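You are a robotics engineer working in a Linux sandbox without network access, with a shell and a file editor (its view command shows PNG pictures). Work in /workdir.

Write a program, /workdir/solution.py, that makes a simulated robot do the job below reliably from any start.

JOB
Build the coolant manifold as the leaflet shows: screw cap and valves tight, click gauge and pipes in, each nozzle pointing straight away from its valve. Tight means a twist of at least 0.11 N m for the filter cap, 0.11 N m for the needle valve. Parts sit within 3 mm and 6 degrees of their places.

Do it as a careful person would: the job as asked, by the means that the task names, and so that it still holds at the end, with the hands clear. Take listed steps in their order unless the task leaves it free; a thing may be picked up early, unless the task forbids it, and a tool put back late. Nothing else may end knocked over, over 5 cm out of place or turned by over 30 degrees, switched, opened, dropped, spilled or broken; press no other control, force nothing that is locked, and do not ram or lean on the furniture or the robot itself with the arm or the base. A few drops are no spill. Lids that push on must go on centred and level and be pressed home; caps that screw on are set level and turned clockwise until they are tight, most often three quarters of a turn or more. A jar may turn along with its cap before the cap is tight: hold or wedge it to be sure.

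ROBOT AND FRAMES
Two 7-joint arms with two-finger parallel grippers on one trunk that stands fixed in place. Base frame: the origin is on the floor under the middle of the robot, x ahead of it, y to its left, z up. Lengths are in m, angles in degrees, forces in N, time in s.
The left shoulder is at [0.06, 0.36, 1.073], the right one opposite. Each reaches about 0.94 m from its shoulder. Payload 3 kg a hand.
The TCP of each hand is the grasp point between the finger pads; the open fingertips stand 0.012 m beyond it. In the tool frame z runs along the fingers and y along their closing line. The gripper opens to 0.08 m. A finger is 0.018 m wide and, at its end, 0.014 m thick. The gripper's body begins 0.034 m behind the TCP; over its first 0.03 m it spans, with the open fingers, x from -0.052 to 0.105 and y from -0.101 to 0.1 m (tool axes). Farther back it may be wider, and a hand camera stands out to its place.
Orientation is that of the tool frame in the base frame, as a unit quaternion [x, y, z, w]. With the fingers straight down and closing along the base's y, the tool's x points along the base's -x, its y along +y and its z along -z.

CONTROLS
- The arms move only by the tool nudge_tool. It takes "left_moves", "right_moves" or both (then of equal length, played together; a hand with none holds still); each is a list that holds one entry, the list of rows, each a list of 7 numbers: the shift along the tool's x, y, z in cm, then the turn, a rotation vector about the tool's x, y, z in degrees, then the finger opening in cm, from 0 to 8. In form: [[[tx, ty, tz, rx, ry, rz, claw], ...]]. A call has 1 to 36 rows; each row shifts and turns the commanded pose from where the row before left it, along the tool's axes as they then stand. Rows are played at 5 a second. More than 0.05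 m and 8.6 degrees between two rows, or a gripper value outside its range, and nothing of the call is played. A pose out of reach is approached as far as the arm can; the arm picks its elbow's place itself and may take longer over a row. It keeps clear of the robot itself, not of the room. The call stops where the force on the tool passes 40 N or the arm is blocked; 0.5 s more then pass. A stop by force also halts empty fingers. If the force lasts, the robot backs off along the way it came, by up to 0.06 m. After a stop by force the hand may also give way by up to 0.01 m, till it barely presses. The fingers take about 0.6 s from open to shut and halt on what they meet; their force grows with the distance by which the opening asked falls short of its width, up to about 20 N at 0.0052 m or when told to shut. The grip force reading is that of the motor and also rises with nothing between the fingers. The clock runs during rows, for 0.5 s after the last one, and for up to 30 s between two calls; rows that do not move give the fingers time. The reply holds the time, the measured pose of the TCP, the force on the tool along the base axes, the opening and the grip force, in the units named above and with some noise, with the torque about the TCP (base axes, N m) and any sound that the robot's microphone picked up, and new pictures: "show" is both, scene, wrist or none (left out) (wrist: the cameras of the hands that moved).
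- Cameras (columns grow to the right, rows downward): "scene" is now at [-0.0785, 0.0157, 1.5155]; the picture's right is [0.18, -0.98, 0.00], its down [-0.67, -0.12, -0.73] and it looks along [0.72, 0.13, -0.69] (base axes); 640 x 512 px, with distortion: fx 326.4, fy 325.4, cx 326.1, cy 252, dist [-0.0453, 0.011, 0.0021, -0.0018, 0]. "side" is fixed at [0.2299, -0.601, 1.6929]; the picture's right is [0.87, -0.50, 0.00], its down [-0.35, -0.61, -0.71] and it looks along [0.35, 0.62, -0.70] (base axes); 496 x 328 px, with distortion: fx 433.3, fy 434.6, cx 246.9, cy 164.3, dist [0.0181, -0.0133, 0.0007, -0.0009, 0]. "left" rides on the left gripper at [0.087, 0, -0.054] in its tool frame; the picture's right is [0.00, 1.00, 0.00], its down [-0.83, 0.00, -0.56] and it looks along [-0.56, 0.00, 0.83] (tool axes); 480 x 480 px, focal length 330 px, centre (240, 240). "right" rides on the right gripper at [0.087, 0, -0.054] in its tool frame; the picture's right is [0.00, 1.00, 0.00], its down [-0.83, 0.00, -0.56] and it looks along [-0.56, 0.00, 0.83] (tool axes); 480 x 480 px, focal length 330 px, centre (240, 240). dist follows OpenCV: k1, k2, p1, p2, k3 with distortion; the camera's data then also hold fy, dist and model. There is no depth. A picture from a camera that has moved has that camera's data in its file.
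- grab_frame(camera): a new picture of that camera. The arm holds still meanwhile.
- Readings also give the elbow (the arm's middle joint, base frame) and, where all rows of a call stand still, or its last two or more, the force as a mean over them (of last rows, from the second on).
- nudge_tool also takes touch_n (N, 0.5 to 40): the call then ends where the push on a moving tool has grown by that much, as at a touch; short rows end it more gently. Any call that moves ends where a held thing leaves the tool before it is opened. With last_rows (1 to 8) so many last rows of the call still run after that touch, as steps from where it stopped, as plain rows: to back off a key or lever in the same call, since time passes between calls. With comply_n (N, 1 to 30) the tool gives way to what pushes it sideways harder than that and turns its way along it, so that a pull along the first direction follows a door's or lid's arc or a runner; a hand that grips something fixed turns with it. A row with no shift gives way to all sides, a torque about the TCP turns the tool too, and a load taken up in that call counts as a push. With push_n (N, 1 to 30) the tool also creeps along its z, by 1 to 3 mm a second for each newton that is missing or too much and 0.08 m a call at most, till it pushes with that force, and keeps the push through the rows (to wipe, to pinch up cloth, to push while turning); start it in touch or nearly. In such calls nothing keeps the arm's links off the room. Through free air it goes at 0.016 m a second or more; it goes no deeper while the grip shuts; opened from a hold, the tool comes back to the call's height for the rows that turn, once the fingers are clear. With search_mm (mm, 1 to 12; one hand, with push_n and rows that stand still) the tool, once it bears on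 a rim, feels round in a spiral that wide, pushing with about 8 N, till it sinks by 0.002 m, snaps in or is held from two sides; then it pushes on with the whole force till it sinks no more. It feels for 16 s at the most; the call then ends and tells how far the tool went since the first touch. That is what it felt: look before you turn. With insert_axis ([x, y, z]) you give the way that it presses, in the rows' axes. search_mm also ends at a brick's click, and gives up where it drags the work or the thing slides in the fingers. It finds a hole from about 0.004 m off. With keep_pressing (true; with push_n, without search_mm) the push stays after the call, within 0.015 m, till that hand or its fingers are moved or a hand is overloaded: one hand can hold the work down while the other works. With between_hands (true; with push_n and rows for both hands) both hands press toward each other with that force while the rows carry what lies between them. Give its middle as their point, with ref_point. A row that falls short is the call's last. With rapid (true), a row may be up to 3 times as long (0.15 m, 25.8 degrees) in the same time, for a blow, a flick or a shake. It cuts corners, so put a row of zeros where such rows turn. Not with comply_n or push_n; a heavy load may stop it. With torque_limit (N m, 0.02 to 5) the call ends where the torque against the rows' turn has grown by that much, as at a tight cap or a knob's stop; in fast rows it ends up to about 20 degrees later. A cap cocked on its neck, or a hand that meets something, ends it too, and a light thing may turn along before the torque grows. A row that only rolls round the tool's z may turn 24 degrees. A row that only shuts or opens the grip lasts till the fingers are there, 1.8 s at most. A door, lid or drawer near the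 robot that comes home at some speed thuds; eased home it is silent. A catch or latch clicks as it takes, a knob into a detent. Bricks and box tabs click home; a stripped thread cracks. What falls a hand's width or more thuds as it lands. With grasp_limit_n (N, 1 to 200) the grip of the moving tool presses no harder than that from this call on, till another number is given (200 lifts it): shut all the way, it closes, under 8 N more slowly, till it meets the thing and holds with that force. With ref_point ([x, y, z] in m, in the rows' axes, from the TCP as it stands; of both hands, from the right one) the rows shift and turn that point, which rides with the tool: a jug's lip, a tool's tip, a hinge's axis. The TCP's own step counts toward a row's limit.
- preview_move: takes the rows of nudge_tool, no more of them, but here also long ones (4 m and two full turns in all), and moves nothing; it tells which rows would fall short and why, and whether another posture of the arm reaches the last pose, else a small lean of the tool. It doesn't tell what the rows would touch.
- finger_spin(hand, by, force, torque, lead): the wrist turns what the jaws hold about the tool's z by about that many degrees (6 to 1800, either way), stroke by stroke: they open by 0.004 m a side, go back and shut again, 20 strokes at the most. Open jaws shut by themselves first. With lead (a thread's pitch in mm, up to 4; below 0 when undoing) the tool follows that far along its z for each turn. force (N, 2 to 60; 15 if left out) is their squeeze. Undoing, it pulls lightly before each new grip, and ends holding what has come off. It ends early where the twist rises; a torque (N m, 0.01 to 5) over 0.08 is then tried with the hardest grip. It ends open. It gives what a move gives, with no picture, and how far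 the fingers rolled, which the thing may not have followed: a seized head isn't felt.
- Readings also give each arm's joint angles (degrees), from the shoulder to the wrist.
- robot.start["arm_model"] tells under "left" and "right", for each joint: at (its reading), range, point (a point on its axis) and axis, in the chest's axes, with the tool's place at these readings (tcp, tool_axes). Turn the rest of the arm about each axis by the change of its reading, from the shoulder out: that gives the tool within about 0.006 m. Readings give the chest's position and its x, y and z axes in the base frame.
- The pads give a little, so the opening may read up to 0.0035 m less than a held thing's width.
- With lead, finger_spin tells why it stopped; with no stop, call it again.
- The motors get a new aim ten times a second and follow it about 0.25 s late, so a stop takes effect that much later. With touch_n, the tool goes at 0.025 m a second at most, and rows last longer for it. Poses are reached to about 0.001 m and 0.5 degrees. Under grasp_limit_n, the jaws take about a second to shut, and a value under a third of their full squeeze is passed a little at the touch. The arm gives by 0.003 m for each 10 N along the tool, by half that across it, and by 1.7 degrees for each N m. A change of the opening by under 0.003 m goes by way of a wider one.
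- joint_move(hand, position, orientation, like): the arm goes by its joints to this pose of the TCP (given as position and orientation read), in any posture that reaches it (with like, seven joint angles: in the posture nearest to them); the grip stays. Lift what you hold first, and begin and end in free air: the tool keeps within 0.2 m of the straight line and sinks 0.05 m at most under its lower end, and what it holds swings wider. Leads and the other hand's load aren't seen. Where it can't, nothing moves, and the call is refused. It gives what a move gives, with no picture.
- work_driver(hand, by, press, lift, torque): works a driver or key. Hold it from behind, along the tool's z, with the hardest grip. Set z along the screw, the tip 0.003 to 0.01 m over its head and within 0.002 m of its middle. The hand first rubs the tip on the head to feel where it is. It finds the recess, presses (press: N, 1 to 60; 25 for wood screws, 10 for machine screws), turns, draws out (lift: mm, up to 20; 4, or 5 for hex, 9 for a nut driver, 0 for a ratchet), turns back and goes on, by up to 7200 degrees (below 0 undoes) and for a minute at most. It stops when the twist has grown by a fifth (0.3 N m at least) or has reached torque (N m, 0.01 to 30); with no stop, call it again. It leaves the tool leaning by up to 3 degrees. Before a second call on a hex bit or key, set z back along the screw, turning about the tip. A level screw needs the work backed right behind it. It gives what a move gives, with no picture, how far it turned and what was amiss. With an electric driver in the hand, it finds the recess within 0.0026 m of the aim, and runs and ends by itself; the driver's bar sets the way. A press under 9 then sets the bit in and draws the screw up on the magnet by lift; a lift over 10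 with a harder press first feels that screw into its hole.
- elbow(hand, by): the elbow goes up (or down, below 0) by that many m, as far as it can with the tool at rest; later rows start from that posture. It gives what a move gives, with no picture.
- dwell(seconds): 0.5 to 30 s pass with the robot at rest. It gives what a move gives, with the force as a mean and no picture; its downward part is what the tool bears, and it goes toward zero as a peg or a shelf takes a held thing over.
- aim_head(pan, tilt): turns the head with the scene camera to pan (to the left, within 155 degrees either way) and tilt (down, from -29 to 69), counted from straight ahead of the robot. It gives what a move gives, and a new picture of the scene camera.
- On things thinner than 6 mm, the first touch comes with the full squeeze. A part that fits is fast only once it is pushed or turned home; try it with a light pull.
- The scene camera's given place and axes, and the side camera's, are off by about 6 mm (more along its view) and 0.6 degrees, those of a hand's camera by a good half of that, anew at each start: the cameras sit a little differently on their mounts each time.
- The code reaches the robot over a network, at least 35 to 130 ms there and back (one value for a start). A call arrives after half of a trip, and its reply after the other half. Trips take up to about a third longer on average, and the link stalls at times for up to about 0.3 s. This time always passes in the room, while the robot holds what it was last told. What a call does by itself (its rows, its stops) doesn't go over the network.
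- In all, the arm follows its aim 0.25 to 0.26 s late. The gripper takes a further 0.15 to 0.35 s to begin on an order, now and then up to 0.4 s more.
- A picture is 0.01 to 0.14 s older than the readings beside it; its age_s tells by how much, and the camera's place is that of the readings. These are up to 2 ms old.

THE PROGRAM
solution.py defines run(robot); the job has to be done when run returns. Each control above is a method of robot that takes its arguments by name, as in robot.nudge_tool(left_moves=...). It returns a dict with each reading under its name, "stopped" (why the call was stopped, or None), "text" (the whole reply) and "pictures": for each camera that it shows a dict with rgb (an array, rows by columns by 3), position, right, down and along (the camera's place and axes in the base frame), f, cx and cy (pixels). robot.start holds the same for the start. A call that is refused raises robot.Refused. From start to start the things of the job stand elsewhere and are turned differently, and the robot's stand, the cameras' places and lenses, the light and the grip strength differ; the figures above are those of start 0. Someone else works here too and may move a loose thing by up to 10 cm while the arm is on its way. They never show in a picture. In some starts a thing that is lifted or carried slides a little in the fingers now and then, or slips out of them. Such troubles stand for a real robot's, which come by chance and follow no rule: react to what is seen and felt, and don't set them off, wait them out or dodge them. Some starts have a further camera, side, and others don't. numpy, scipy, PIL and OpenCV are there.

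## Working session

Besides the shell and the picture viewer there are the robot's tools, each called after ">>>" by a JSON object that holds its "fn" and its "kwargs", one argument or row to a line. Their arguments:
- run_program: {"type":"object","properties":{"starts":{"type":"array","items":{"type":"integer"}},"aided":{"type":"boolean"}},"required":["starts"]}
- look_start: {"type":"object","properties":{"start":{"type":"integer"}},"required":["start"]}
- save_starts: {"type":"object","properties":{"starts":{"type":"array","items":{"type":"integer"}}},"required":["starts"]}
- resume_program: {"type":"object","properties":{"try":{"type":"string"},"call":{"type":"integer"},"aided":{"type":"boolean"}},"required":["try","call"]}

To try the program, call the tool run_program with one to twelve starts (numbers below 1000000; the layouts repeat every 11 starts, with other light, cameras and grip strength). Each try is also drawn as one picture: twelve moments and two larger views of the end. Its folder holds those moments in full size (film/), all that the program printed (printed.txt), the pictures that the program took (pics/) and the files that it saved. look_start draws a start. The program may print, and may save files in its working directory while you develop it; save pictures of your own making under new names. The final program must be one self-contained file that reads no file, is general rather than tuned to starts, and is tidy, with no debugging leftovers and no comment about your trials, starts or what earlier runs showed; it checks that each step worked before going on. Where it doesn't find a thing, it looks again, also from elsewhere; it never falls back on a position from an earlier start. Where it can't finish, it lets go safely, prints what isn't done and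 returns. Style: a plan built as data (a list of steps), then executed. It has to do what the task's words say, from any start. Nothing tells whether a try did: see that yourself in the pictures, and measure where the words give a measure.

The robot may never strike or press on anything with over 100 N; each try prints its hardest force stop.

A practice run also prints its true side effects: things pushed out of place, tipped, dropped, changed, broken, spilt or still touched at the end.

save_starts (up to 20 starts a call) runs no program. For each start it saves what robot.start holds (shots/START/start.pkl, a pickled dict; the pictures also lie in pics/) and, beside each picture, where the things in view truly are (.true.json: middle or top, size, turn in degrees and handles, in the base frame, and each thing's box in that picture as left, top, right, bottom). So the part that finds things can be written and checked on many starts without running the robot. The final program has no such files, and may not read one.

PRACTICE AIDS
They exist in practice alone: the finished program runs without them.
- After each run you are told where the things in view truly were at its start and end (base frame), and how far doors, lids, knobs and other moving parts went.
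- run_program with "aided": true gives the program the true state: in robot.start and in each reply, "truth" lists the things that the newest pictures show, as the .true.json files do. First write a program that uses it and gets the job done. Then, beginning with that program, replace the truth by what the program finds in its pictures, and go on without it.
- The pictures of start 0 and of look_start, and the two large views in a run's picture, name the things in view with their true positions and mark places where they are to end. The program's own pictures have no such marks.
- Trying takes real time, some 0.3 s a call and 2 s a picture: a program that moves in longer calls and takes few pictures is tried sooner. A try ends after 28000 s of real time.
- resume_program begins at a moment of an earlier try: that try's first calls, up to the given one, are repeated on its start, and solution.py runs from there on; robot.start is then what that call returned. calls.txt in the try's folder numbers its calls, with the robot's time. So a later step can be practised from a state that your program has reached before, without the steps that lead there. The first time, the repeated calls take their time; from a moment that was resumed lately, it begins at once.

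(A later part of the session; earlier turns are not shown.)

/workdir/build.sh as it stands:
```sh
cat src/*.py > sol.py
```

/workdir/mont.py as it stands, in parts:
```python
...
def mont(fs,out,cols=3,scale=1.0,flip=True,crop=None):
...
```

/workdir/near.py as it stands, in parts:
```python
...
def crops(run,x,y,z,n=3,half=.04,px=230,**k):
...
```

```bash
cd /workdir && cat src/50_build.py
```

```text
# ---------------------------------------------------------------- building

HOVER = 45 * MM
HOPS = [(0, 0), (1.6, 0), (-1.6, 0), (0.8, 1.4), (-0.8, -1.4), (-0.8, 1.4), (0.8, -1.4), (3.2, 0), (-3.2, 0),
        (2.4, 1.4), (-2.4, -1.4), (-2.4, 1.4), (2.4, -1.4), (4.8, 0), (-4.8, 0)]


class Builder(Scout):
    """Does the steps of the plan."""

    def __init__(self, robot):
        super().__init__(robot)
        self.served = []
        self.tries = 0

    # ---- the hand's small moves

    def feel(self, arm, goal, force, step=2.5 * MM):
        """Goes straight to a pose unless it touches something; tells whether it did."""
        stopped = arm.play(arm.rows([goal], step) + arm.still(1), touch_n=force)
        log("feel", str(stopped)[:20], arm.force)
        if stopped and "as much as was asked" not in stopped:
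            raise Setback("the %s arm stopped: %s" % (arm.side, stopped))
        return bool(stopped)

    def press(self, arm, force, seconds, **options):
        arm.play(arm.still(round(5 * seconds)), push_n=force, insert_axis=(-UP @ arm.tool[:3, :3]).tolist(), **options)
        log("press", arm.reply["stopped"], arm.force, arm.heard)

    def close_on(self, arm, tool, width, slack=2.5 * MM):
        """Comes down to a pose with the fingers open and shuts them on something of a known width."""
        arm.settle(raised(tool, arm.tool[2, 3]), 1.2 * MM)
        arm.missed.append(tool)
        if not self.feel(arm, shifted(tool, 1.5 * MM * UP), 5, 4 * MM):
            arm.settle(tool)
        elif arm.tool[2, 3] > tool[2, 3] + 2.5 * MM:
            raise Setback("the fingers met something on their way down")
        if abs(arm.grip(0) - width) > slack:
            raise Setback("the fingers closed to %.1f mm instead of %.1f" % (arm.width / MM, width / MM))
        arm.missed.pop()

    def square_up(self, arm, tool):
        """Shuts the pads a second time, as a pipe that was taken askew is still a little askew after the first."""
        arm.grip(arm.width + 4 * MM)
        arm.settle(tool)
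        arm.grip(0)

    def let_go(self, arm, play=3.5 * MM, rise=HOVER):
        self.held = None
        arm.grip(arm.width + 2 * play)
        arm.move(shifted(arm.tool, rise * UP), step=0.012)

    # ---- the block

    def grip_block(self, grasp):
        arm, block = grasp.arm, self.bench.block
        on_block = inverse(block.frame) @ grasp.tool
        arm.opening = OPEN
        self.go(arm, shifted(grasp.tool, 0.06 * UP))
        if not self.see_block([arm.look()]):
            raise Setback("the block is not where it was")
        self.close_on(arm, block.frame @ on_block, grasp.width, 3 * MM if grasp.sure else 9 * MM)
        self.held = Held(arm, block, inverse(arm.tool) @ block.frame, grasp.width)

    def release_block(self):
        arm = self.held.arm
        if lowest((arm.tool @ self.held.frame)[None], BLOCK.box)[0] > 1 * MM:
            self.feel(arm, shifted(arm.tool, (TABLE_Z - 4 * MM - (arm.tool @ self.held.frame)[2, 3]) * UP), 7, 1.5 * MM)
        frame = arm.tool @ self.held.frame
        self.bench.set_block(pose(frame[:3, 3] * [1, 1, 0] + TABLE_Z * UP, turn(UP, heading(frame[:3, 0]))))
        self.let_go(arm, 0.01, 0.06)

    def place_block(self, steps, clear_of=None):
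        """Sees to it that the block lies where the hands can work on it, and if need be well clear of a part."""
        bench = self.bench
        goals = bench.block_goals(steps, clear_of)
        carry_plan = None if goals and goals[0][0] is bench.block.frame else bench.plan_carry(goals, clear_of)
        staying = [served for frame, served, _ in goals if frame is bench.block.frame]
        if carry_plan:
            grasp, goal, served = carry_plan
            arm = grasp.arm
            log("carry", grasp.cost, goal, grasp.tool, served)
            self.grip_block(grasp)
            arm.move(shifted(arm.tool, BLOCK_LIFT * UP), step=3 * MM)
            log("lifted", arm.force, arm.reply[arm.side + "_ft_torque"])
            self.travel(arm, shifted(goal, BLOCK_LIFT * UP), [*bench.mounted(), clear_of])
            self.release_block()
            self.served = steps[:served]
            self.find_block()
        elif staying:
            self.served = steps[:staying[0]]
        else:
            pull = bench.plan_pull()
            if not pull:
                raise Setback("there is no way to bring the block within reach")
            grasp, goal = pull
            log("pull", grasp.cost, goal, grasp.tool)
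            self.grip_block(grasp)
            grasp.arm.move(shifted(grasp.arm.tool, goal[:3, 3] - grasp.tool[:3, 3]), step=6 * MM)
            self.release_block()
            self.find_block()

    # ---- the parts

    def choose_grasp(self, part, step):
        """A grasp that goes straight to the seat if there is one, else one that gets the part nearer to it."""
        bench = self.bench
        direct = [grasp for grasp in bench.grasps(part) if grasp.sure or step.facing is None]
        plan = bench.transfer(part, direct, bench.seat_frames(step))
        if not part.step and (not plan or plan[0] > 9):
            grasps = bench.grasps(part, spare=True)
            other = bench.transfer(part, grasps, bench.seat_frames(step, True))
            plan = other if other and (not plan or other[0] + 4 < plan[0]) else plan
            for frames in () if plan else bench.standing_frames(part, step):
                plan = plan or bench.transfer(part, grasps, frames)
            if not plan and grasps and bench.raising_arms(part, step):
                return min(grasps, key=lambda grasp: grasp.cost + 4 * abs(grasp.frame[2, 2]) * (not part.kind.bent))
        return plan and plan[1]

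    def take(self, part, step):
        """Measures a part from two sides and picks it up."""
        grasp = self.choose_grasp(part, step)
        if not grasp:
            return self.make_room(part, step)
        arm, kind, planned, tool = grasp.arm, part.kind, part.frame, grasp.tool
        grip = carry(inverse(planned), carry(tool, 4 * MM * UP))
        if len(self.sightings[arm]) < 2:
            self.calibrate(arm, 0.17)
        views = self.look_at(part.middle, 0.24 if kind.bent else 0.19, 1, arm, unlike=(tool @ CAMERA_MOUNT)[:3, 2])
        for hovering in (False, True):
            if hovering:
                arm.opening = grasp.opening
                self.go(arm, shifted(tool, HOVER * UP))
                views.append(arm.look())
            if views and not self.see_part(part, views):
                return self.find_part(part)
            spin = part.frame[:3, :3] @ planned[:3, :3].T if kind.bent or not grasp.sure else swing(planned[:3, 2], part.frame[:3, 2])
            tool = pose(carry(part.frame, grip) - 4 * MM * spin @ grasp.tool[:3, 2], spin @ grasp.tool[:3, :3])
            tool = self.bench.above_floor(tool[None], grasp.opening, carry(part.frame, grip))[0]
            if np.linalg.norm(tool[:3, 3] - grasp.tool[:3, 3]) > 8 * MM or np.abs(spin - np.eye(3)).max() > 0.26:
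                return None
        log("grasp", grasp.cost, arm.side, lean_of(tool), grasp.sure, grasp.width)
        self.close_on(arm, tool, grasp.width, 2.5 * MM if abs(grasp.frame[1, 2]) < 0.5 or kind.bent else 8 * MM)
        if kind.bent and grasp.sure:
            self.square_up(arm, tool)
        view, shape = arm.look(), kind.shape.above(part.sunk)
        in_hand = inverse(view.tool) @ part.frame
        in_hand = between_pads(in_hand, kind) if grasp.sure else shifted(in_hand, -LEFT * carry(in_hand, grip))
        axes = pad_axes(view.tool)
        nozzle_shows = kind.bent and in_hand[0, 0] > 0.3
        frame, quality = fit_shape(shape, view.tool @ in_hand, [view], [0.6, 0.2, 0.1, 0, 0.2, 2 * nozzle_shows],
                                   (2, 1, 0.7), axes, grip)
        log("closed", quality, arm.width, arm.reply[arm.side + "_grip_force"], ((frame - view.tool @ in_hand)[:3, 3] @ axes / MM).round(1), angle_between(frame[:3, 0], (view.tool @ in_hand)[:3, 0]))
        dump("closed", arm, part, in_hand, view)
        if part.step and self.feel(arm, shifted(arm.tool, 5 * MM * UP), 3, 1 * MM):
            part.fast = True
            return self.let_go(arm)
        self.held, self.tries = Held(arm, part, inverse(view.tool) @ frame, arm.width, grasp.sure, shape, quality), 0
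        rise = part.sunk + 15 * MM
        part.step, part.sunk = None, 0.0
        return arm.move(shifted(arm.tool, rise * UP), step=6 * MM)

    def make_room(self, part, step):
        """For a part that can't be taken: moves the block, which may be in the way or badly placed, and looks again."""
        self.place_block(PLAN[PLAN.index(step):], None if part.step else part)
        if not part.step:
            self.find_part(part)
        raise Setback("there was no way to take the %s" % part.kind.name)

    def tool_for(self, frame):
        return frame @ inverse(self.held.frame)

    def put(self, step):
        """Brings the held part to its seat, or, where that can't be done, to a better place on the table."""
        bench, held = self.bench, self.held
        ways = [False] * ((held.sure or step.facing is None) and self.tries < 3) + [True] * (self.tries < 4)
        for any_facing in ways:
            frames = bench.seat_frames(step, any_facing)
            cost = bench.put_costs(held.arm, held.thing, held.frame, held.width, frames)
            cost += 0.3 * angle_between((frames @ inverse(held.frame))[:, :3, 0], held.arm.tool[:3, 0]) / 180
            if np.isfinite(cost.min()):
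                facing = heading((inverse(bench.block.frame) @ frames[cost.argmin()])[:3, 0])
                return self.insert(stopover(step) if any_facing else step, facing, not any_facing)
        self.set_down(step)
        return self.find_part(held.thing)

    def set_down(self, step):
        """Stands the held part on a bare place, or lays it there."""
        arm, part, in_hand, width = self.held[:4]
        for frames in self.bench.standing_frames(part, step):
            cost = self.bench.put_costs(arm, part, in_hand, width, frames)
            if np.isfinite(cost.min()):
                frame = frames[cost.argmin()]
                break
        else:
            frame = self.bench.lying_frame(self.held, step)
        if frame is None:
            raise Setback("there is no place to put the %s" % part.kind.name)
        log("set down", frame)
        self.go(arm, self.tool_for(shifted(frame, 20 * MM * UP)))
        self.see_held(arm.look())
        if not self.feel(arm, self.tool_for(shifted(frame, 6 * MM * UP)), 3):
            self.feel(arm, self.tool_for(shifted(frame, -5 * MM * UP)), 1.5, 0.7 * MM)
        part.frame = shifted(frame, -2 * MM * UP)
        self.let_go(arm, 6 * MM)

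    def foot(self):
        """The height of the held part's foot above the table, in mm."""
        return ((self.held.arm.tool @ self.held.frame)[2, 3] - TABLE_Z) / MM

    def lifted_to(self, height):
        return shifted(self.held.arm.tool, (height - self.foot()) * MM * UP)

    def insert(self, step, facing, for_good):
        """Lets the held part down into its hole and, if it is held right for that, makes it fast."""
        bench = self.bench
        arm, part = self.held[:2]
        clear = 20 + (54 if step.part is CAP else step.rim)

        def above(height):
            return self.tool_for(bench.block.frame @ seat(step, height, facing))

        self.go(arm, above(clear))
        view, planned = arm.look(), above(0)
        self.see_held(view)
        self.tries += 1
        if not self.see_block([view]) and self.tries == 1:
            return self.find_block()
        if np.linalg.norm((above(0) - planned)[:2, 3]) > 10 * MM:
            return None
        arm.heard = ""
        if step.fastening == "click":
            shift = self.find_mouth(above, step, self.see_foot(view) if part.kind.bent else np.zeros(3))
            if shift is not None and for_good:
                self.click(shifted(above(step.rest - 7), shift), step)
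            elif shift is not None:
                self.feel(arm, shifted(above(step.home), shift), 3, 1.5 * MM)
        else:
            self.approach(above(clear - 14))
            self.let_down(above(step.rest - 7), step)
        log("in", self.foot(), arm.heard)
        if "snap" not in arm.heard and not -5 < self.foot() - (step.rest if for_good else step.home) < (4 if for_good else 6):
            arm.move(self.lifted_to(clear), step=5 * MM)
            raise Setback("the %s doesn't go into its hole" % part.kind.name)
        part.step, part.fast = step, step.fastening == "drop" or "snap" in arm.heard
        self.seat_part(part, step.home if part.fast and for_good else step.rest, facing)
        if step.fastening == "screw" and lean_of(arm.tool) < 3:
            self.held = None
            return self.spin(arm, part)
        return self.let_go(arm)

    def approach(self, goal):
        """Comes down to a pose just above a hole."""
        arm = self.held.arm
        if self.feel(arm, goal, 6, 4 * MM):
            arm.move(shifted(arm.tool, 15 * MM * UP), step=5 * MM)
            arm.missed.append(goal)
            raise Setback("the hand met something on its way to the hole")
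        arm.settle(goal, 0.4 * MM)

    def let_down(self, goal, step):
        """Lowers a round part until it bears, and feels for the hole if that is too early."""
        arm = self.held.arm
        if self.feel(arm, goal, 3, 1.5 * MM):
            log("down", self.foot())
            if step.rest + 1.5 < self.foot() < step.rim - 1.5:
                self.press(arm, 7, 3)
            if self.foot() > step.rest + 1.8:
                self.press(arm, 8, 2, search_mm=4)
                log("searched", self.foot(), arm.reply["text"].split("first touch")[-1][:30])

    def find_mouth(self, above, step, aim):
        """Dips the held part's foot at spots round its aim until it sinks in; returns the shift to go on with, or None.

        A pipe would swing between the pads if its foot were dragged over the block, so it is lifted for each new spot.
        """
        arm, height = self.held.arm, step.rim + 6
        axes = pad_axes(arm.tool)[:, :2]
        self.approach(shifted(above(height), aim))
        for hop in HOPS:
            shift = aim + axes @ hop * MM
            arm.settle(shifted(above(height), shift), 0.4 * MM)
            touched = self.feel(arm, shifted(above(max(step.rim - 8, step.home + 3)), shift), 7, 1 * MM)
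            log("hop", hop, self.foot(), ((arm.tool - above(self.foot()))[:3, 3] @ axes / MM).round(1), (shift @ axes / MM).round(1))
            if not touched or self.foot() < step.rim - 4:
                return axes[:, 1] * (shift @ axes[:, 1]) if step.part.bent else shift
            height = self.foot() + 3
            arm.move(self.lifted_to(height))
        return None

    def click(self, goal, step):
        """Pushes the held part home. A pipe that jams half way may hang aslant, so it is tried at other slants."""
        arm, upright = self.held.arm, goal @ self.held.frame
        for slant in (0, 4, -4, 8, -8) if step.part.bent else (0,):
            spin = turn(goal[:3, 1], slant)
            slanted = pose(upright[:3, 3], spin @ upright[:3, :3]) @ inverse(self.held.frame)
            if slant:
                arm.move(self.lifted_to(step.rim - 5), step=2 * MM)
                arm.move(shifted(slanted, (self.foot() - step.rest + 7) * MM * UP), twist=1.0)
            if self.feel(arm, slanted, 3, 1.5 * MM) and self.foot() > step.rest + 1.5:
                self.press(arm, 7, 3)
            log("down", self.foot(), slant)
            if "snap" in arm.heard or self.foot() < step.rest + 4:
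                break
        for force in (10, 16):
            if "snap" not in arm.heard and -5 < self.foot() - step.rest < 4:
                self.press(arm, force, 2)

    def seat_part(self, part, height, facing=None):
        part.frame = self.bench.block.frame @ seat(part.step, height, facing)
        part.sunk = max(0.0, (38 if part.kind is STRAINER else 30) - height) * MM

    def screw(self, part):
        """Takes a part that sits on its thread with the hand upright, and screws it tight."""
        bench, kind = self.bench, part.kind
        tools = pose(carry(part.frame, kind.grip) + 4 * MM * UP, hand_axes(np.arange(0, 360, 15.0)))
        opening = kind.width + 12 * MM
        costs = np.array([bench.rate(arm, tools, opening, bench.obstacles(part), HOVER) + 0.5 * (arm is not self.busy) for arm in bench.arms])
        if not np.isfinite(costs.min()):
            self.served = []
            raise Setback("the %s is out of reach for screwing" % kind.name)
        side, index = np.unravel_index(costs.argmin(), costs.shape)
        arm, on_block = bench.arms[side], inverse(bench.block.frame) @ tools[index]
        arm.opening = opening
        self.go(arm, shifted(tools[index], HOVER * UP))
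        if not self.see_block([arm.look()]):
            return self.find_block()
        self.close_on(arm, bench.block.frame @ on_block, kind.width)
        return self.spin(arm, part)

    def spin(self, arm, part):
        step = part.step
        for _ in range(3):
            reply = arm.note(self.robot.finger_spin(hand=arm.side, by=1800, force=15, torque=TWIST, lead=step.lead))
            log("spin", reply["stopped"], reply.get("fingers rolled"), reply.get("strokes"), arm.tool[:3, 3], arm.width, arm.heard)
            if reply["stopped"]:
                break
        arm.opening = arm.width
        part.fast = "torque asked for" in str(reply["stopped"])
        self.seat_part(part, step.home if part.fast else step.rest)
        self.let_go(arm, 2 * MM)

    def check(self, part):
        """Looks whether a part sits at its place, and notes how it does sit."""
        bench, step = self.bench, part.step
        views = self.look_at(part.middle, 0.21, 1, self.busy, off_plumb=40.0)
        if not self.see_block(views, without=part):
            self.find_block()
            views = self.look_at(part.middle, 0.21, 1, off_plumb=40.0)
            self.see_block(views, without=part)
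        frame, quality = fit_shape(part.kind.shape.above(part.sunk), part.frame, views, [0.3, 0.3, 4, 0, 0, 10 * part.kind.bent], (5, 3, 2, 1, 1))
        log("check", quality, frame, part.frame)
        dump("check", self.busy, part, part.frame, views[0])
        if quality < GOOD_FIT:
            part.fast = False
            return self.find_part(part)
        part.frame = read_dial(frame, views) if part.kind is GAUGE else frame
        off = inverse(bench.block.frame @ seat(step, step.home)) @ part.frame
        log("off", off[2, 3], heading(off[:3, 0]))
        part.fast &= bool(off[2, 3] < 2.5 * MM)
        if part.fast and part.kind.bent and abs(heading(off[:3, 0])) > 6:
            print("Not right: the %s has clicked in %.0f degrees askew" % (part.kind.name, abs(heading(off[:3, 0]))))
        return None

    def part_for(self, step):
        bench = self.bench
        if self.held:
            return self.held.thing
        own = [part for part in bench.mounted() if part.step.title == step.title]
        loose = [part for part in bench.parts if part.kind is step.part and not part.step]
        hole = carry(bench.block.frame, seat(step, 0)[:3, 3])
        return (own or sorted(loose, key=lambda part: 9 if part.frame is None else np.linalg.norm(part.middle - hole)))[0]

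    def advance(self, step):
        """Does the next thing that a step needs; tells whether the step is done."""
        part = self.part_for(step)
        if self.held:
            self.put(step)
        elif part.frame is None:
            self.find_part(part)
        elif step not in self.served:
            self.place_block(PLAN[PLAN.index(step):])
        elif part.step and step.fastening == "screw":
            self.screw(part)
        else:
            self.take(part, step)
        if part.step and not self.held:
            self.check(part)
        return part.step is step and part.fast

    def recover(self):
        """After a setback: notes what is still in the hand, frees the hand if it is empty, and finds the block."""
        arm = self.busy
        if not arm:
            return
        held = self.held
        arm.grip(0 if held else arm.opening)
        if held and held.thing is self.bench.block:
            self.release_block()
        elif not held or arm.width < held.width - 4 * MM:
            self.let_go(arm, 5 * MM if not held else 0.0)
            if held:
                held.thing.frame = arm.tool @ held.frame
                self.find_part(held.thing)
        self.find_block()

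    def persist(self, work):
        """Repeats a piece of work until it is done, recovering from a few setbacks; tells whether it got done."""
        setbacks, upset = 0, False
        for _ in range(40):
            try:
                if upset:
                    self.recover()
                upset = False
                if work():
                    return True
            except (Setback, self.robot.Refused) as trouble:
                print("  setback: %s" % str(trouble).split(";")[0][:110])
                log("SETBACK", trouble)
                setbacks, upset = setbacks + 1, True
                if setbacks > 7:
                    break
        return False

    def withdraw(self):
        """Puts down whatever is still held, and takes the hand away."""
        arm = self.busy
        for action in (lambda: self.held.thing is self.bench.block and self.release_block(),
                       lambda: self.set_down(PLAN[0]),
                       lambda: self.feel(arm, shifted(arm.tool, (TABLE_Z - arm.tool[2, 3]) * UP), 3)):
            with contextlib.suppress(Setback, self.robot.Refused):
                if self.held:
                    action()
        with contextlib.suppress(Setback, self.robot.Refused):
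            if self.held:
                self.let_go(arm)
            if arm:
                self.park(arm)


def run(robot):
    builder = Builder(robot)
    to_do = list(PLAN)
    if builder.persist(builder.survey):
        while to_do and builder.persist(lambda: builder.advance(to_do[0])):
            log("Done: " + to_do[0].title)
            del to_do[0]
    builder.withdraw()
    if to_do:
        print("Not done: " + "; ".join(step.title for step in to_do))
```

```bash
cd /workdir && cat dev.py hook.py t6.py t10.py near.py lg.sh stat.sh; cat /tmp/ed.py; ls runs | tail -30
```

```text
"""offline helpers"""
import sys,glob,json,time; sys.path.insert(0,'/workdir')
from geo import load
import sol
from sol import *
from mont import mont
class FArm:
    def __init__(s,side): s.side=side; s.mount=CAMERA_MOUNT.copy(); s.width=OPEN
def mk(f,arm=None,gap=None):
    p=load(f)
    if arm: arm.tool=View(p).given@inverse(CAMERA_MOUNT); arm.tool=arm.tool@pose(getattr(arm,'off',np.zeros(3)))
    v=View(p,arm); v.rgb=p['rgb']; v.name=f.split('/')[-1][:-4]
    if gap is not None: v.gap=gap
    return v
def truth(layout):
    things={}
    for f in glob.glob(f'/workdir/shots/{layout%11}/pics/*.true.json'):
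        for t in json.load(open(f))['things']: things[(t['name'],tuple(t['centre']))]=t
    return list(things.values())
def draw(view,items,scale=2,crop=True,reach=1):
    im=cv2.resize(np.ascontiguousarray(view.rgb[:,:,::-1]),None,fx=scale,fy=scale,interpolation=cv2.INTER_CUBIC); A=[]
    im=np.clip((im/255.)**.75*255,0,255).astype(np.uint8)
    for shape,frame in items:
        P,px,n,c=match_edges(shape,frame,view,reach*MM); q=view.project(carry(frame,P)); A.append(q)
        for a,b,w in zip(q,px,c):
            ok=w*np.exp(-(np.linalg.norm(a-b)/1.2)**2)>.5
            cv2.circle(im,tuple(np.int32((a+.5)*scale*4-2)),4,(0,255,0) if ok else (255,0,255),-1,cv2.LINE_AA,2)
    A=np.vstack(A)
    if crop and len(A):
        lo=np.maximum(A.min(0)-12,0)*scale; hi=(A.max(0)+12)*scale; im=im[int(lo[1]):int(hi[1]),int(lo[0]):int(hi[0])]
    return np.ascontiguousarray(im[::-1,::-1])
import pickle
class FakeRobot:
    def __init__(s,layout): s.start=pickle.load(open(f'/workdir/shots/{layout}/start.pkl','rb'))
def fake_bench(layout):
    rb=FakeRobot(layout); arms=[Arm(rb,k) for k in('left','right')]
    T,leaf=find_table(mk(f'/workdir/runs/008_start{layout+11}/pics/011_scene.png'))
    b=Bench(arms,T,leaf); TR=truth(layout); feet=[]
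    for x in TR:
        c=np.array(x['centre']); F=pose([*c[:2],.74],turn(UP,x['yaw']))
        if 'block' in x['name']: b.block.frame=F@pose([.0155,0,0])
        elif x['name']=='valve holder': b.holders.append(Thing(VALVE_HOLDER,F))
        elif 'holder' not in x['name']:
            p=[p for p in b.parts if p.kind.name==x['name'] and p.frame is None][0]
            if p.kind.bent: p.frame=F@pose([0,0,.006],turn(UP,-90))@pose([-.0235,0,0]); feet.append(p.frame[:3,3])
            elif x['tilt']>20:
                r=[r for r,k in p.kind.rests if abs(angle_between(r[:3,2],UP)-x['tilt'])<6][0]; az={3:-15,10:60}[layout] if c[1]>.4 else 200
                p.frame=pose([*c[:2],0],turn(UP,az+90))@shifted(r,-carry(r,p.kind.box.mean(0))*[1,1,0])
            else: p.frame=F
    feet=np.array(feet); d=feet[feet[:,1].argmax()]-feet[feet[:,1].argmin()]
    b.holders.append(Thing(PIPE_HOLDER,pose([*feet.mean(0)[:2],.74],turn(UP,heading(d)))))
    if len(b.holders)<2: b.holders.append(Thing(VALVE_HOLDER,pose([.765,-.245,.74],turn(UP,45))))
    return b
def plot(b,extra=[]):
    im=np.zeros((300,420,3),np.uint8); I=inverse(b.table)
    def dot(P,c):
        for x,y,_ in carry(I,P): cv2.circle(im,(int(210-y*333),int(130-x*333)),0,c,-1)
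    dot(b.obstacles(),(200,200,200)); dot(carry(b.table,np.array([(x,y,0) for x in(-.35,.35) for y in np.arange(-.6,.6,.01)])),(0,100,0))
    for P,c in extra: dot(P,c)
    return im
def dumps(run):
    out=[]
    with open(f'{run}/dump.pkl','rb') as f:
        while True:
            try: out.append(pickle.load(f))
            except EOFError: break
    views=[]
    for f in sorted(glob.glob(f'{run}/pics/*_left.png')+glob.glob(f'{run}/pics/*_right.png')):
        j=json.load(open(f[:-4]+'.json')); views.append((f,np.array(j['position'])))
    for d in out:
        c=d.get("given",d["tool"]@CAMERA_MOUNT)[:3,3]
        f=min(views,key=lambda v:np.linalg.norm(v[1]-c))[0] if 'n' not in d else views[d['n']+2][0]
        a=FArm(d['side']); a.mount=d['mount']; a.width=d['gap']; j=load(f); a.off=(inverse(View(j).given@inverse(CAMERA_MOUNT))@d['tool'])[:3,3]; d['file']=f; d['arm']=a
    return out
def dview(d): return mk(d['file'],d['arm'])
KINDS={k.name:k for k in (VALVE,GAUGE,STRAINER,CAP,SHORT,MIDDLE,TALL)}


# ---- DEV ONLY: drop practice
import random as _random
DROP = lambda part: True
class Dropper(Builder):
    def __init__(self, robot):
        super().__init__(robot); self.dropped = set(); self.rng = _random.Random(int(abs(robot.start["left_force"][0]) * 1e3 + np.asarray(robot.start["pictures"]["scene"]["rgb"]).sum()))
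    def travel(self, arm, goal, without=()):
        held = self.held
        if held and held.thing is not self.bench.block and id(held.thing) not in self.dropped and DROP(held.thing):
            self.dropped.add(id(held.thing))
            way = self.bench.route(arm, arm.tool, goal, arm.width, self.bench.obstacles(held.thing), held)
            if way:
                rows = arm.rows(way, 0.02); k = self.rng.randint(1, max(1, min(20, len(rows) - 2)))
                rows = rows[:k + 2]
                for r in rows[max(0, k - 2):]: r[6] = float(min(8, arm.width * 100 + 0.5))
                arm.opening = min(OPEN, arm.width + 0.005)
                arm.play(rows + arm.still(4))
                log("DROPPED", held.thing.kind.name, k, arm.tool @ held.frame)
                raise Setback("practice drop")
        super().travel(arm, goal, without)
def run(robot):
    builder = Dropper(robot)
    if builder.persist(builder.survey):
        for step in STEPS:
            ok = builder.persist(lambda: builder.advance(step))
            log(("Done: " if ok else "FAILED: ") + step.title)
            if not ok:
                print("FAILED", step.title)
                builder.withdraw()
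    builder.withdraw()
STEPS = PLAN
import sys; sys.path.insert(0,'/workdir')
from dev import *
sol.log=lambda *a:None
for L in map(int,sys.argv[1:]):
    b=fake_bench(L); B=Builder.__new__(Builder); B.bench=b; t=time.time(); b.unknown=.045
    if L==5: b.arms=b.arms[1:]
    for p in b.parts:
        if p.kind.bent: p.sunk=.02
    todo=list(PLAN); out=[]
    for _ in range(6):
        if not todo: break
        goals=b.block_goals(todo); c=None if goals and goals[0][0] is b.block.frame else b.plan_carry(goals)
        st=[s for f,s,_ in goals if f is b.block.frame]
        if c:
            g,goal,served=c; F=goal@inverse(g.tool)@b.block.frame
            out.append('| carry %.1f %s x%.0f l%.0f -> %s %.0f:'%(g.cost,g.arm.side[0],(inverse(b.block.frame)@g.tool)[0,3]*1000,lean_of(g.tool),F[:2,3].round(2),heading(F[:3,0]))); b.set_block(F)
        elif st: served=st[0]; out.append('| stay')
        else:
            p=b.plan_pull()
            if not p: out.append('STUCK'); break
            d=p[1][:3,3]-p[0].tool[:3,3]; b.set_block(shifted(b.block.frame,d)); out.append('| pull %s'%d[:2].round(2)); continue
        for s in todo[:served]:
            p=[p for p in b.parts if p.kind is s.part and not p.step][0]
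            g=B.choose_grasp(p,s)
            direct=g and np.isfinite(b.put_costs(g.arm,p,g.frame,g.width,b.seat_frames(s)).min())
            out.append('%s%.1f/%d%s%s'%(g.arm.side[0],g.cost,lean_of(g.tool),'' if g.sure else '?','' if direct else '*') if g else 'NONE')
            p.step=s; B.seat_part(p,s.home)
        todo=todo[served:]
    print(L,*out,'t%.0f'%(time.time()-t),flush=True)
# offline: chains of grasps for dropped parts
from t9 import *
def chain(b,p,s):
    B=Builder.__new__(Builder); B.bench=b; out=[]
    for _ in range(6):
        g=B.choose_grasp(p,s)
        if not g: return out+['NONE']
        o='%s%d'%(g.arm.side[0],lean_of(g.tool))+('' if g.tool[2,0]<=1e-3 else 'hi')
        for anyf in (False,True) if g.sure or s.facing is None else (True,):
            fr=b.seat_frames(s,anyf); c=b.put_costs(g.arm,p,g.frame,g.width,fr)
            if np.isfinite(c.min()): break
        if np.isfinite(c.min()):
            F=fr[c.argmin()]; T=F@inverse(g.frame); out.append(o+'>seat%d%s'%(lean_of(T),'' if T[2,0]<=1e-3 else 'hi'))
            if not anyf: return out
            p.step=stopover(s); B.seat_part(p,s.rest,heading((inverse(b.block.frame)@F)[:3,0])); continue
        p.step=None; p.sunk=0
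        for fr in b.table_frames(p,s):
            c=b.put_costs(g.arm,p,g.frame,g.width,fr)
            if np.isfinite(c.min()): p.frame=shifted(fr[c.argmin()],-.002*UP); break
        else: return out+[o+'>NOPLACE']
        out.append(o+'>table(t%d)'%angle_between(p.frame[:3,2],UP))
        if p.frame[2,2]<-.2: p.frame=pose(p.frame[:3,3]*[1,1,0],turn(UP,heading(p.frame[:3,0])))@p.kind.tilted(82 if p.kind is VALVE else 90)
    return out+['LOOP']
GOAL={0:(.65,.03,90),1:(.64,.03,90),2:(.66,.02,90),3:(.68,.105,-137),4:(.61,-.02,91),6:(.69,.16,105),8:(.62,.1,75),9:(.62,.05,90),10:(.61,-.02,91)}
for seed in range(int(sys.argv[1]),int(sys.argv[2])):
    r=np.random.default_rng(seed); L=r.choice(list(GOAL)); b=copy.deepcopy(BS[L]); b.unknown=.045
    K={k.name:k for k in (*KINDS.values(),BLOCK,PIPE_HOLDER,VALVE_HOLDER)}
    for t in b.parts+b.holders+[b.block]: t.kind=K[t.kind.name]
    k=int(r.choice(eval(sys.argv[3]))); s=PLAN[k]; p=b.parts[k]; B=Builder.__new__(Builder); B.bench=b
    x,y,a=GOAL[L]; b.block.frame=pose([x,y,.74],turn(UP,a))
    for q in b.parts[6:]: q.sunk=.02
    for q,st in list(zip(b.parts,PLAN))[:k]: q.step=st; B.seat_part(q,st.home)
    src=p.frame[:3,3]; p.sunk=0
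    for _ in range(999):
        rests=[x for x in p.kind.rests if x[0][2,2]<.9]; rest=rests[r.integers(len(rests))][0]; c=src+(b.block.frame[:3,3]-src)*r.uniform(0,.6)+r.normal(0,.05,3)
        p.frame=pose(c*[1,1,0],turn(UP,r.uniform(0,360)))@shifted(rest,-carry(rest,p.kind.box.mean(0))*[1,1,0])
        P=carry(p.frame,p.kind.points)
        if b.table_margin(P).min()>0 and box_gap(pose(P[::3]),PLUMB,b.obstacles(p)).min()>.002: break
    t=time.time(); gap=box_gap(pose(P[::3]),PLUMB,b.obstacles(p)).min()
    print(seed,'L%d'%L,p.kind.name[:6],'t%d'%angle_between(p.frame[:3,2],UP),c[:2].round(2),'foot->%d'%heading(-p.frame[:3,2]),'gap%d'%(gap/MM),*chain(b,p,s),'t%.0f'%(time.time()-t),flush=True)
import sys,glob,json,numpy as np
from mont import mont
def near(run,x,y,z=None,n=1,after=0,before=9999,side=None):
    out=[]
    for f in sorted(glob.glob(f'runs/{run}/pics/*_left.json')+glob.glob(f'runs/{run}/pics/*_right.json')):
        k=int(f.split('/')[-1].split('_')[0])
        if not after<=k<=before: continue
        j=json.load(open(f)); p=np.array(j['position']); a=np.array(j['along']); t=np.array([x,y,z or 760])/1000-p
        d=np.linalg.norm(t); ang=np.degrees(np.arccos(t@a/d))
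        if ang<30: out.append((d,k,f[:-5]+'.png'))
    return [f for d,k,f in sorted(out)[:n]]
import cv2
from geo import load,proj
def crops(run,x,y,z,n=3,half=.04,px=230,**k):
    out=[]
    for f in near(run,x,y,z,n,**k):
        p=load(f); P=np.array([x,y,z])/1000; c=proj(p,P); r=half*330/((P-p['position'])@p['along'])
        M=np.array([[-2*r/px,0,c[0]+r],[0,-2*r/px,c[1]+r]])
        im=cv2.warpAffine(np.ascontiguousarray(p['rgb'][:,:,::-1]),M,(px,px),flags=cv2.INTER_CUBIC|cv2.WARP_INVERSE_MAP)
        im=np.clip((im/255.)**.75*255,0,255).astype(np.uint8)
        cv2.putText(im,run[-2:]+' '+f.split('/')[-1][:-4],(2,12),0,.4,(0,255,255)); out.append(im)
    return out
# lg.sh RUN_START from to : log between patterns without the motion lines
grep -v " go joints\|go swing\|elbow\|ELBOW\| block 0\.\| feel None" runs/$1/log.txt | sed -n "/$2/,/$3/p" | sed 's/; the commanded pose.*//; s/stopped in row/row/; s/needle //; s/ nozzle pipe//; s/pressure //; s/\.[0-9] / /g' | cut -c1-${4:-125}
# per part: grasp lean, held shift, down, searched, in, off
for d in runs/$1_start*; do echo "== ${d#runs/}"; awk '
$2=="grasp"{g=$4" l"$5} $2=="held"{h=$3"/"$4" "$5$6$7} $2=="down"{d=d" "$3} $2=="searched"{d=d" s"$3} $2=="in"{d=d" in"$3$4} $2=="off"{o=$4} $2=="SETBACK"{d=d" !"}
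$2=="Done:"{ if ($0 ~ pat) printf "%s %s: %s held %s |%s | yaw %.1f\n",$4,$5,g,h,d,o; d=""}' pat="${2:-pipe}" $d/log.txt; done

def sub(p,pairs):
    p='/workdir/src/'+p
    s=open(p).read()
    for a,b in pairs:
        assert s.count(a)==1,(p,a,s.count(a))
        s=s.replace(a,b)
    open(p,'w').write(s)
def cut(p,a,b,new):
    p='/workdir/src/'+p
    s=open(p).read(); i=s.index(a); j=s.index(b,i+1) if b else len(s); open(p,'w').write(s[:i]+new+s[j:])
014_start19
014_start20
014_start21
015_start22
015_start24
015_start25
015_start26
015_start27
015_start28
015_start29
015_start32
016_start33
016_start34
016_start35
016_start36
016_start37
016_start38
016_start39
016_start40
016_start41
016_start42
016_start43
017_start44
017_start45
017_start46
017_start47
017_start48
017_start49
017_start50
017_start52
```

```bash
cd /workdir; for s in 44 46 47 48 50; do echo == $s; grep -n "DROPPED gauze" -A14 runs/017_start$s/log.txt | grep -v " go joints\|go swing" | cut -c1-130 | head -8; done; head -50 runs/017_start44/calls.txt | tail -12; ls runs/017_start44/pics | head -30; cat geo.py mont.py
```

```text
== 44
94: 321 DROPPED gauze strainer 10 [589.1 -0.2 799.7 y1.0 t0.1]
95- 321 SETBACK practice drop
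96- 325 go left [627.5 32.2 949.2 y40.6 t180.0] [949]
98- 329 go left [545.6 27.8 949.2 y145.6 t180.0] [949]
100- 333 go left [591.5 -66.3 945.1 y-124.4 t168.0] [945]
102- 337 block 0.849 [585.1 88.8 740.0 y90.8 t0.0] [584.8 89.1 740.0 y90.8 t0.0]
103- 345 go left [654.5 591.1 1028.7 y-175.9 t180.0] [1028]
105- 349 elbow [-2.0, 18.0, -21.0, 102.0, 7.0, 61.0, -22.0] 215
== 46
94: 346 DROPPED gauze strainer 9 [700.4 163.4 815.9 y0.4 t0.1]
95- 346 SETBACK practice drop
96- 350 go left [729.5 209.2 949.2 y58.1 t180.0] [949]
98- 353 go left [652.8 180.3 949.2 y163.1 t180.0] [949]
100- 357 go left [687.3 115.8 949.2 y-106.9 t180.0] [949]
102- 361 block 0.907 [815.4 452.8 740.0 y90.2 t0.0] [815.3 452.3 740.0 y90.3 t0.0]
103- 370 go left [694.9 601.8 1028.7 y-176.1 t180.0] [1028]
105- 377 go left [694.9 408.9 1028.7 y-175.6 t180.0] [1028]
== 47
94: 308 DROPPED gauze strainer 6 [600.5 -195.3 796.2 y0.4 t0.4]
95- 308 SETBACK practice drop
96- 313 go right [610.3 -140.0 947.9 y121.6 t168.0] [906, 947]
98- 317 elbow [51.0, 25.0, -33.0, 106.0, 15.0, 66.0, 70.0] 204
99- 318 ELBOW [41.0, 23.0, -21.0, 106.0, 10.0, 65.0, 73.0] None 205
100- 319 go right [627.1 -239.3 949.2 y-58.1 t180.0] [949]
102- 325 go right [685.7 -169.3 934.3 y16.9 t168.0] [934]
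104- 329 block 0.748 [593.2 4.3 740.0 y90.5 t0.0] [593.6 4.9 740.0 y90.2 t0.0]
== 48
98: 320 DROPPED gauze strainer 7 [626.1 -3.7 796.5 y-0.2 t0.2]
99- 320 SETBACK practice drop
100- 324 go right [598.1 40.5 949.2 y122.2 t180.0] [908, 949]
102- 331 go right [590.6 -41.2 949.2 y-132.8 t180.0] [949]
104- 336 go right [671.4 -27.3 949.2 y-27.8 t180.0] [949]
106- 340 block 0.863 [626.3 86.5 740.0 y89.9 t0.0] [625.9 86.6 740.0 y89.9 t0.0]
107- 347 go right [604.3 -63.3 1030.0 y-27.7 t180.0] [1030]
111- 354 go left [678.8 587.0 1028.7 y-176.9 t180.0] [1028]
== 50
90: 324 DROPPED gauze strainer 3 [772.5 83.9 796.0 y0.1 t0.1]
91- 324 SETBACK practice drop
92- 328 go left [777.8 134.9 949.2 y83.8 t180.0] [908, 949]
94- 332 go left [720.8 89.1 949.2 y173.8 t180.0] [949]
96- 336 go left [753.4 35.2 949.2 y-111.2 t180.0] [949]
98- 340 block 0.899 [710.7 90.6 740.0 y75.7 t0.0] [711.0 90.4 740.0 y75.6 t0.0]
99- 344 go left [655.1 633.5 1028.7 y-172.4 t180.0] [1028]
101- 351 go left [713.8 448.9 1042.1 y-172.3 t168.0] [1042]
39 89.4 s nudge_tool
40 89.6 s grab_frame
41 118.5 s nudge_tool
42 118.7 s grab_frame
43 119.9 s nudge_tool
44 121.1 s nudge_tool
45 124.7 s nudge_tool
46 125.9 s nudge_tool
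47 127.1 s nudge_tool
48 128.3 s nudge_tool
49 129.4 s nudge_tool
50 130.6 s nudge_tool
000_left.json
000_left.png
000_right.json
000_right.png
000_scene.json
000_scene.png
000_side.json
000_side.png
003_scene.json
003_scene.png
007_left.json
007_left.png
009_left.json
009_left.png
012_left.json
012_left.png
015_left.json
015_left.png
017_left.json
017_left.png
024_right.json
024_right.png
027_right.json
027_right.png
029_right.json
029_right.png
033_right.json
033_right.png
040_left.json
040_left.png
import json,cv2,numpy as np
from scipy.spatial.transform import Rotation as Rot
from scipy.optimize import least_squares
def load(f):
    p=json.load(open(f[:-4]+'.json')); p={k:(np.array(v) if isinstance(v,list) else v) for k,v in p.items()}
    p['rgb']=cv2.imread(f)[:,:,::-1].copy(); return p
def RC(p):
    R=np.array([p['right'],p['down'],p['along']]).T
    u,_,v=np.linalg.svd(R); return u@v,p['position']
def proj(p,X,cal=None):
    R,c=RC(p); f=p['f']; cx,cy=p['cx'],p['cy']
    if cal is not None:
        c=c+R@cal[:3]; R=R@Rot.from_rotvec(cal[3:6]).as_matrix()
        if len(cal)>6: f=f*(1+cal[6])
    Y=(np.asarray(X)-c)@R
    return np.stack([cx+f*Y[...,0]/Y[...,2],cy+f*Y[...,1]/Y[...,2]],-1)
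def plane(p,o,ex,ey,xr,yr,res,cal=None):
    xs=np.arange(xr[0],xr[1],res); ys=np.arange(yr[1],yr[0],-res)
    X=np.array(o)+xs[None,:,None]*np.array(ex)+ys[:,None,None]*np.array(ey)
    uv=proj(p,X,cal).astype(np.float32)
    return cv2.remap(p['rgb'],uv[...,0],uv[...,1],cv2.INTER_CUBIC)
def grid(im,xr,yr,res,step=0.01):
    im=im.copy()
    for x in np.arange(np.ceil(xr[0]/step)*step,xr[1],step):
        u=min(im.shape[1]-1,int(round((x-xr[0])/res))); im[:,u]=im[:,u]*.6+np.array([0,100,100]); cv2.putText(im,'%d'%round(x*1000),(u+1,10),0,.33,(255,255,0))
    for y in np.arange(np.ceil(yr[0]/step)*step,yr[1],step):
        v=min(im.shape[0]-1,int(round((yr[1]-y)/res))); im[v]=im[v]*.6+np.array([0,100,100]); cv2.putText(im,'%d'%round(y*1000),(1,v-1),0,.33,(255,255,0))
    return im
import cv2,numpy as np,sys,glob
def mont(fs,out,cols=3,scale=1.0,flip=True,crop=None):
    ims=[]
    for f in fs:
        i=cv2.imread(f) if isinstance(f,str) else f
        if flip and isinstance(f,str) and ('left' in f.split('/')[-1] or 'right' in f.split('/')[-1]): i=i[::-1,::-1]
        if crop: i=i[crop[1]:crop[3],crop[0]:crop[2]]
        i=cv2.resize(np.ascontiguousarray(i),None,fx=scale,fy=scale,interpolation=cv2.INTER_CUBIC if scale>1 else cv2.INTER_AREA)
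        if isinstance(f,str): cv2.putText(i,f.split('/')[-1][:-4],(3,14),0,.5,(0,255,255),1)
        ims.append(i)
    H=max(i.shape[0] for i in ims);W=max(i.shape[1] for i in ims)
    ims=[cv2.copyMakeBorder(i,0,H-i.shape[0],0,W-i.shape[1],0) for i in ims]
    while len(ims)%cols: ims.append(np.zeros_like(ims[0]))
    cv2.imwrite(out,np.vstack([np.hstack(ims[k:k+cols]) for k in range(0,len(ims),cols)]))
```

```bash
cd /workdir && sh build.sh && cat > t8.py <<'E'
from near import *
ims=[]
for s,x,y in [(44,656,42),(46,700,99),(47,603,-282),(48,700,-94),(50,985,174)]:
    ims+=crops('017_start%d'%s,x,y,751,n=4,after=70,before=200,half=.045)
mont(ims,'/tmp/a.png',4)
E
python t8.py
```

```text
(no output)
```

View /tmp/a.png

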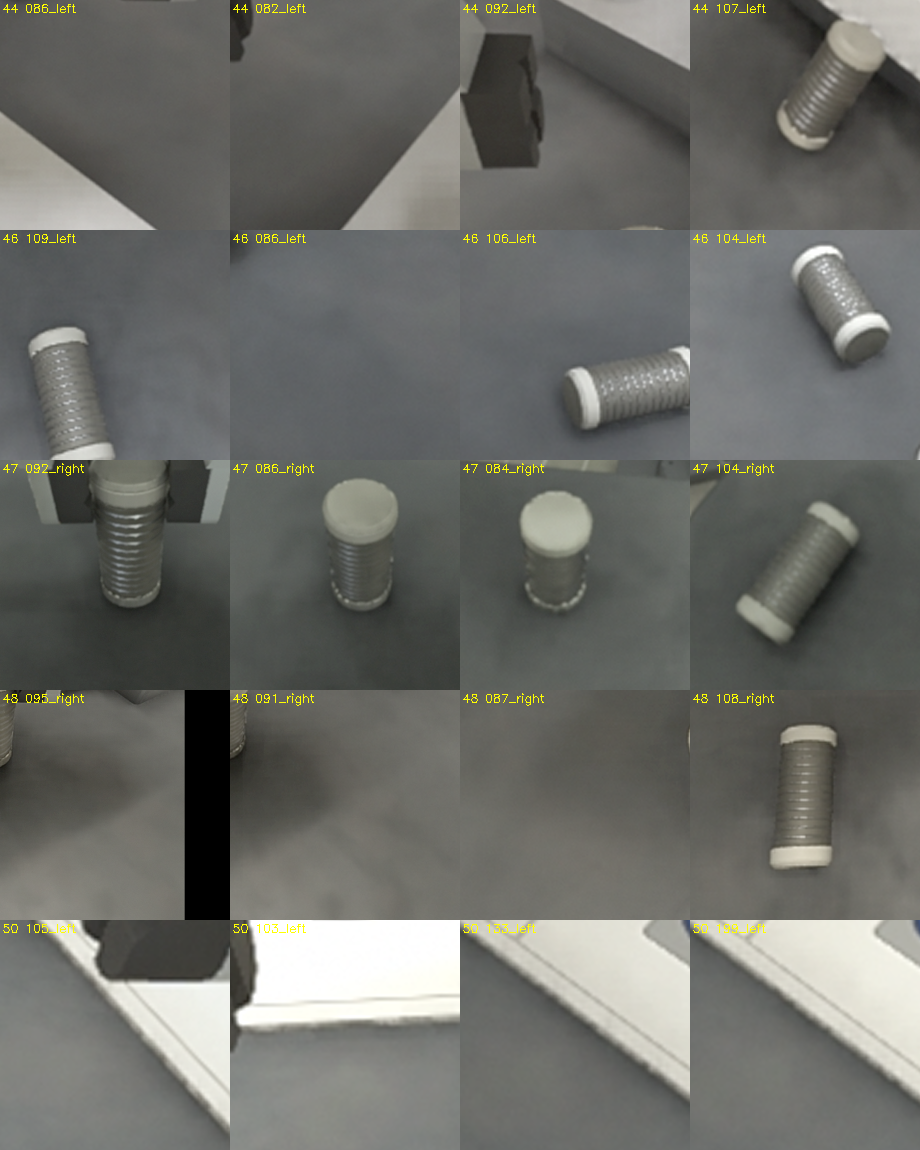

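```bash
cd /workdir && for s in 44 46 48 49 52; do echo == $s; grep -n "DROPPED filter" -A60 runs/017_start$s/log.txt | grep "filter cap" | cut -c1-130 | head -3; done; cat > t8.py <<'E'
from near import *
ims=[]
for s,x,y in [(52,553,-187),(44,639,-53),(48,640,-115)]:
    ims+=crops('017_start%d'%s,x,y,758,n=5,after=130,before=900,half=.035,px=180)
mont(ims,'/tmp/a.png',5)
E
python t8.py
```

```text
== 44
461:1169 DROPPED filter cap 4 [603.8 -53.0 797.9 y0.4 t0.2]
493-1227 filter cap 0.736 [638.7 -52.9 759.8 y-23.6 t90.0] None
503-1248 filter cap 0.645 [638.2 -53.7 759.8 y-23.1 t90.0] [638.7 -52.9 759.8 y-23.6 t90.0]
== 46
473:1269 DROPPED filter cap 7 [642.0 -87.7 815.4 y-0.0 t0.1]
484-1294 filter cap 0.536 [697.5 -232.9 740.0 y0.0 t0.0] None
492-1310 filter cap 0.682 [697.9 -233.0 740.0 y0.0 t0.0] [697.5 -232.9 740.0 y0.0 t0.0]
== 48
455:1180 DROPPED filter cap 8 [622.2 -58.2 800.4 y-0.2 t0.1]
506-1288 filter cap 0.716 [640.0 -115.1 759.8 y111.4 t90.0] None
512-1301 filter cap 0.819 [638.4 -115.2 759.8 y110.2 t90.0] [640.0 -115.1 759.8 y111.4 t90.0]
== 49
136: 426 DROPPED filter cap 17 [657.5 -441.0 812.8 y-0.1 t0.4]
145- 449 filter cap 0.54 [609.1 -458.3 799.7 y-61.0 t175.8] None
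151- 468 filter cap 0.57 [609.0 -457.8 799.7 y-60.2 t175.8] [609.1 -458.3 799.7 y-61.0 t175.8]
== 52
169: 458 DROPPED filter cap 7 [656.4 -31.9 816.4 y0.4 t0.5]
178- 482 filter cap 0.727 [553.4 -187.5 740.0 y0.0 t0.0] None
184- 494 filter cap 0.765 [553.3 -184.3 740.0 y0.0 t0.0] [553.4 -187.5 740.0 y0.0 t0.0]
```

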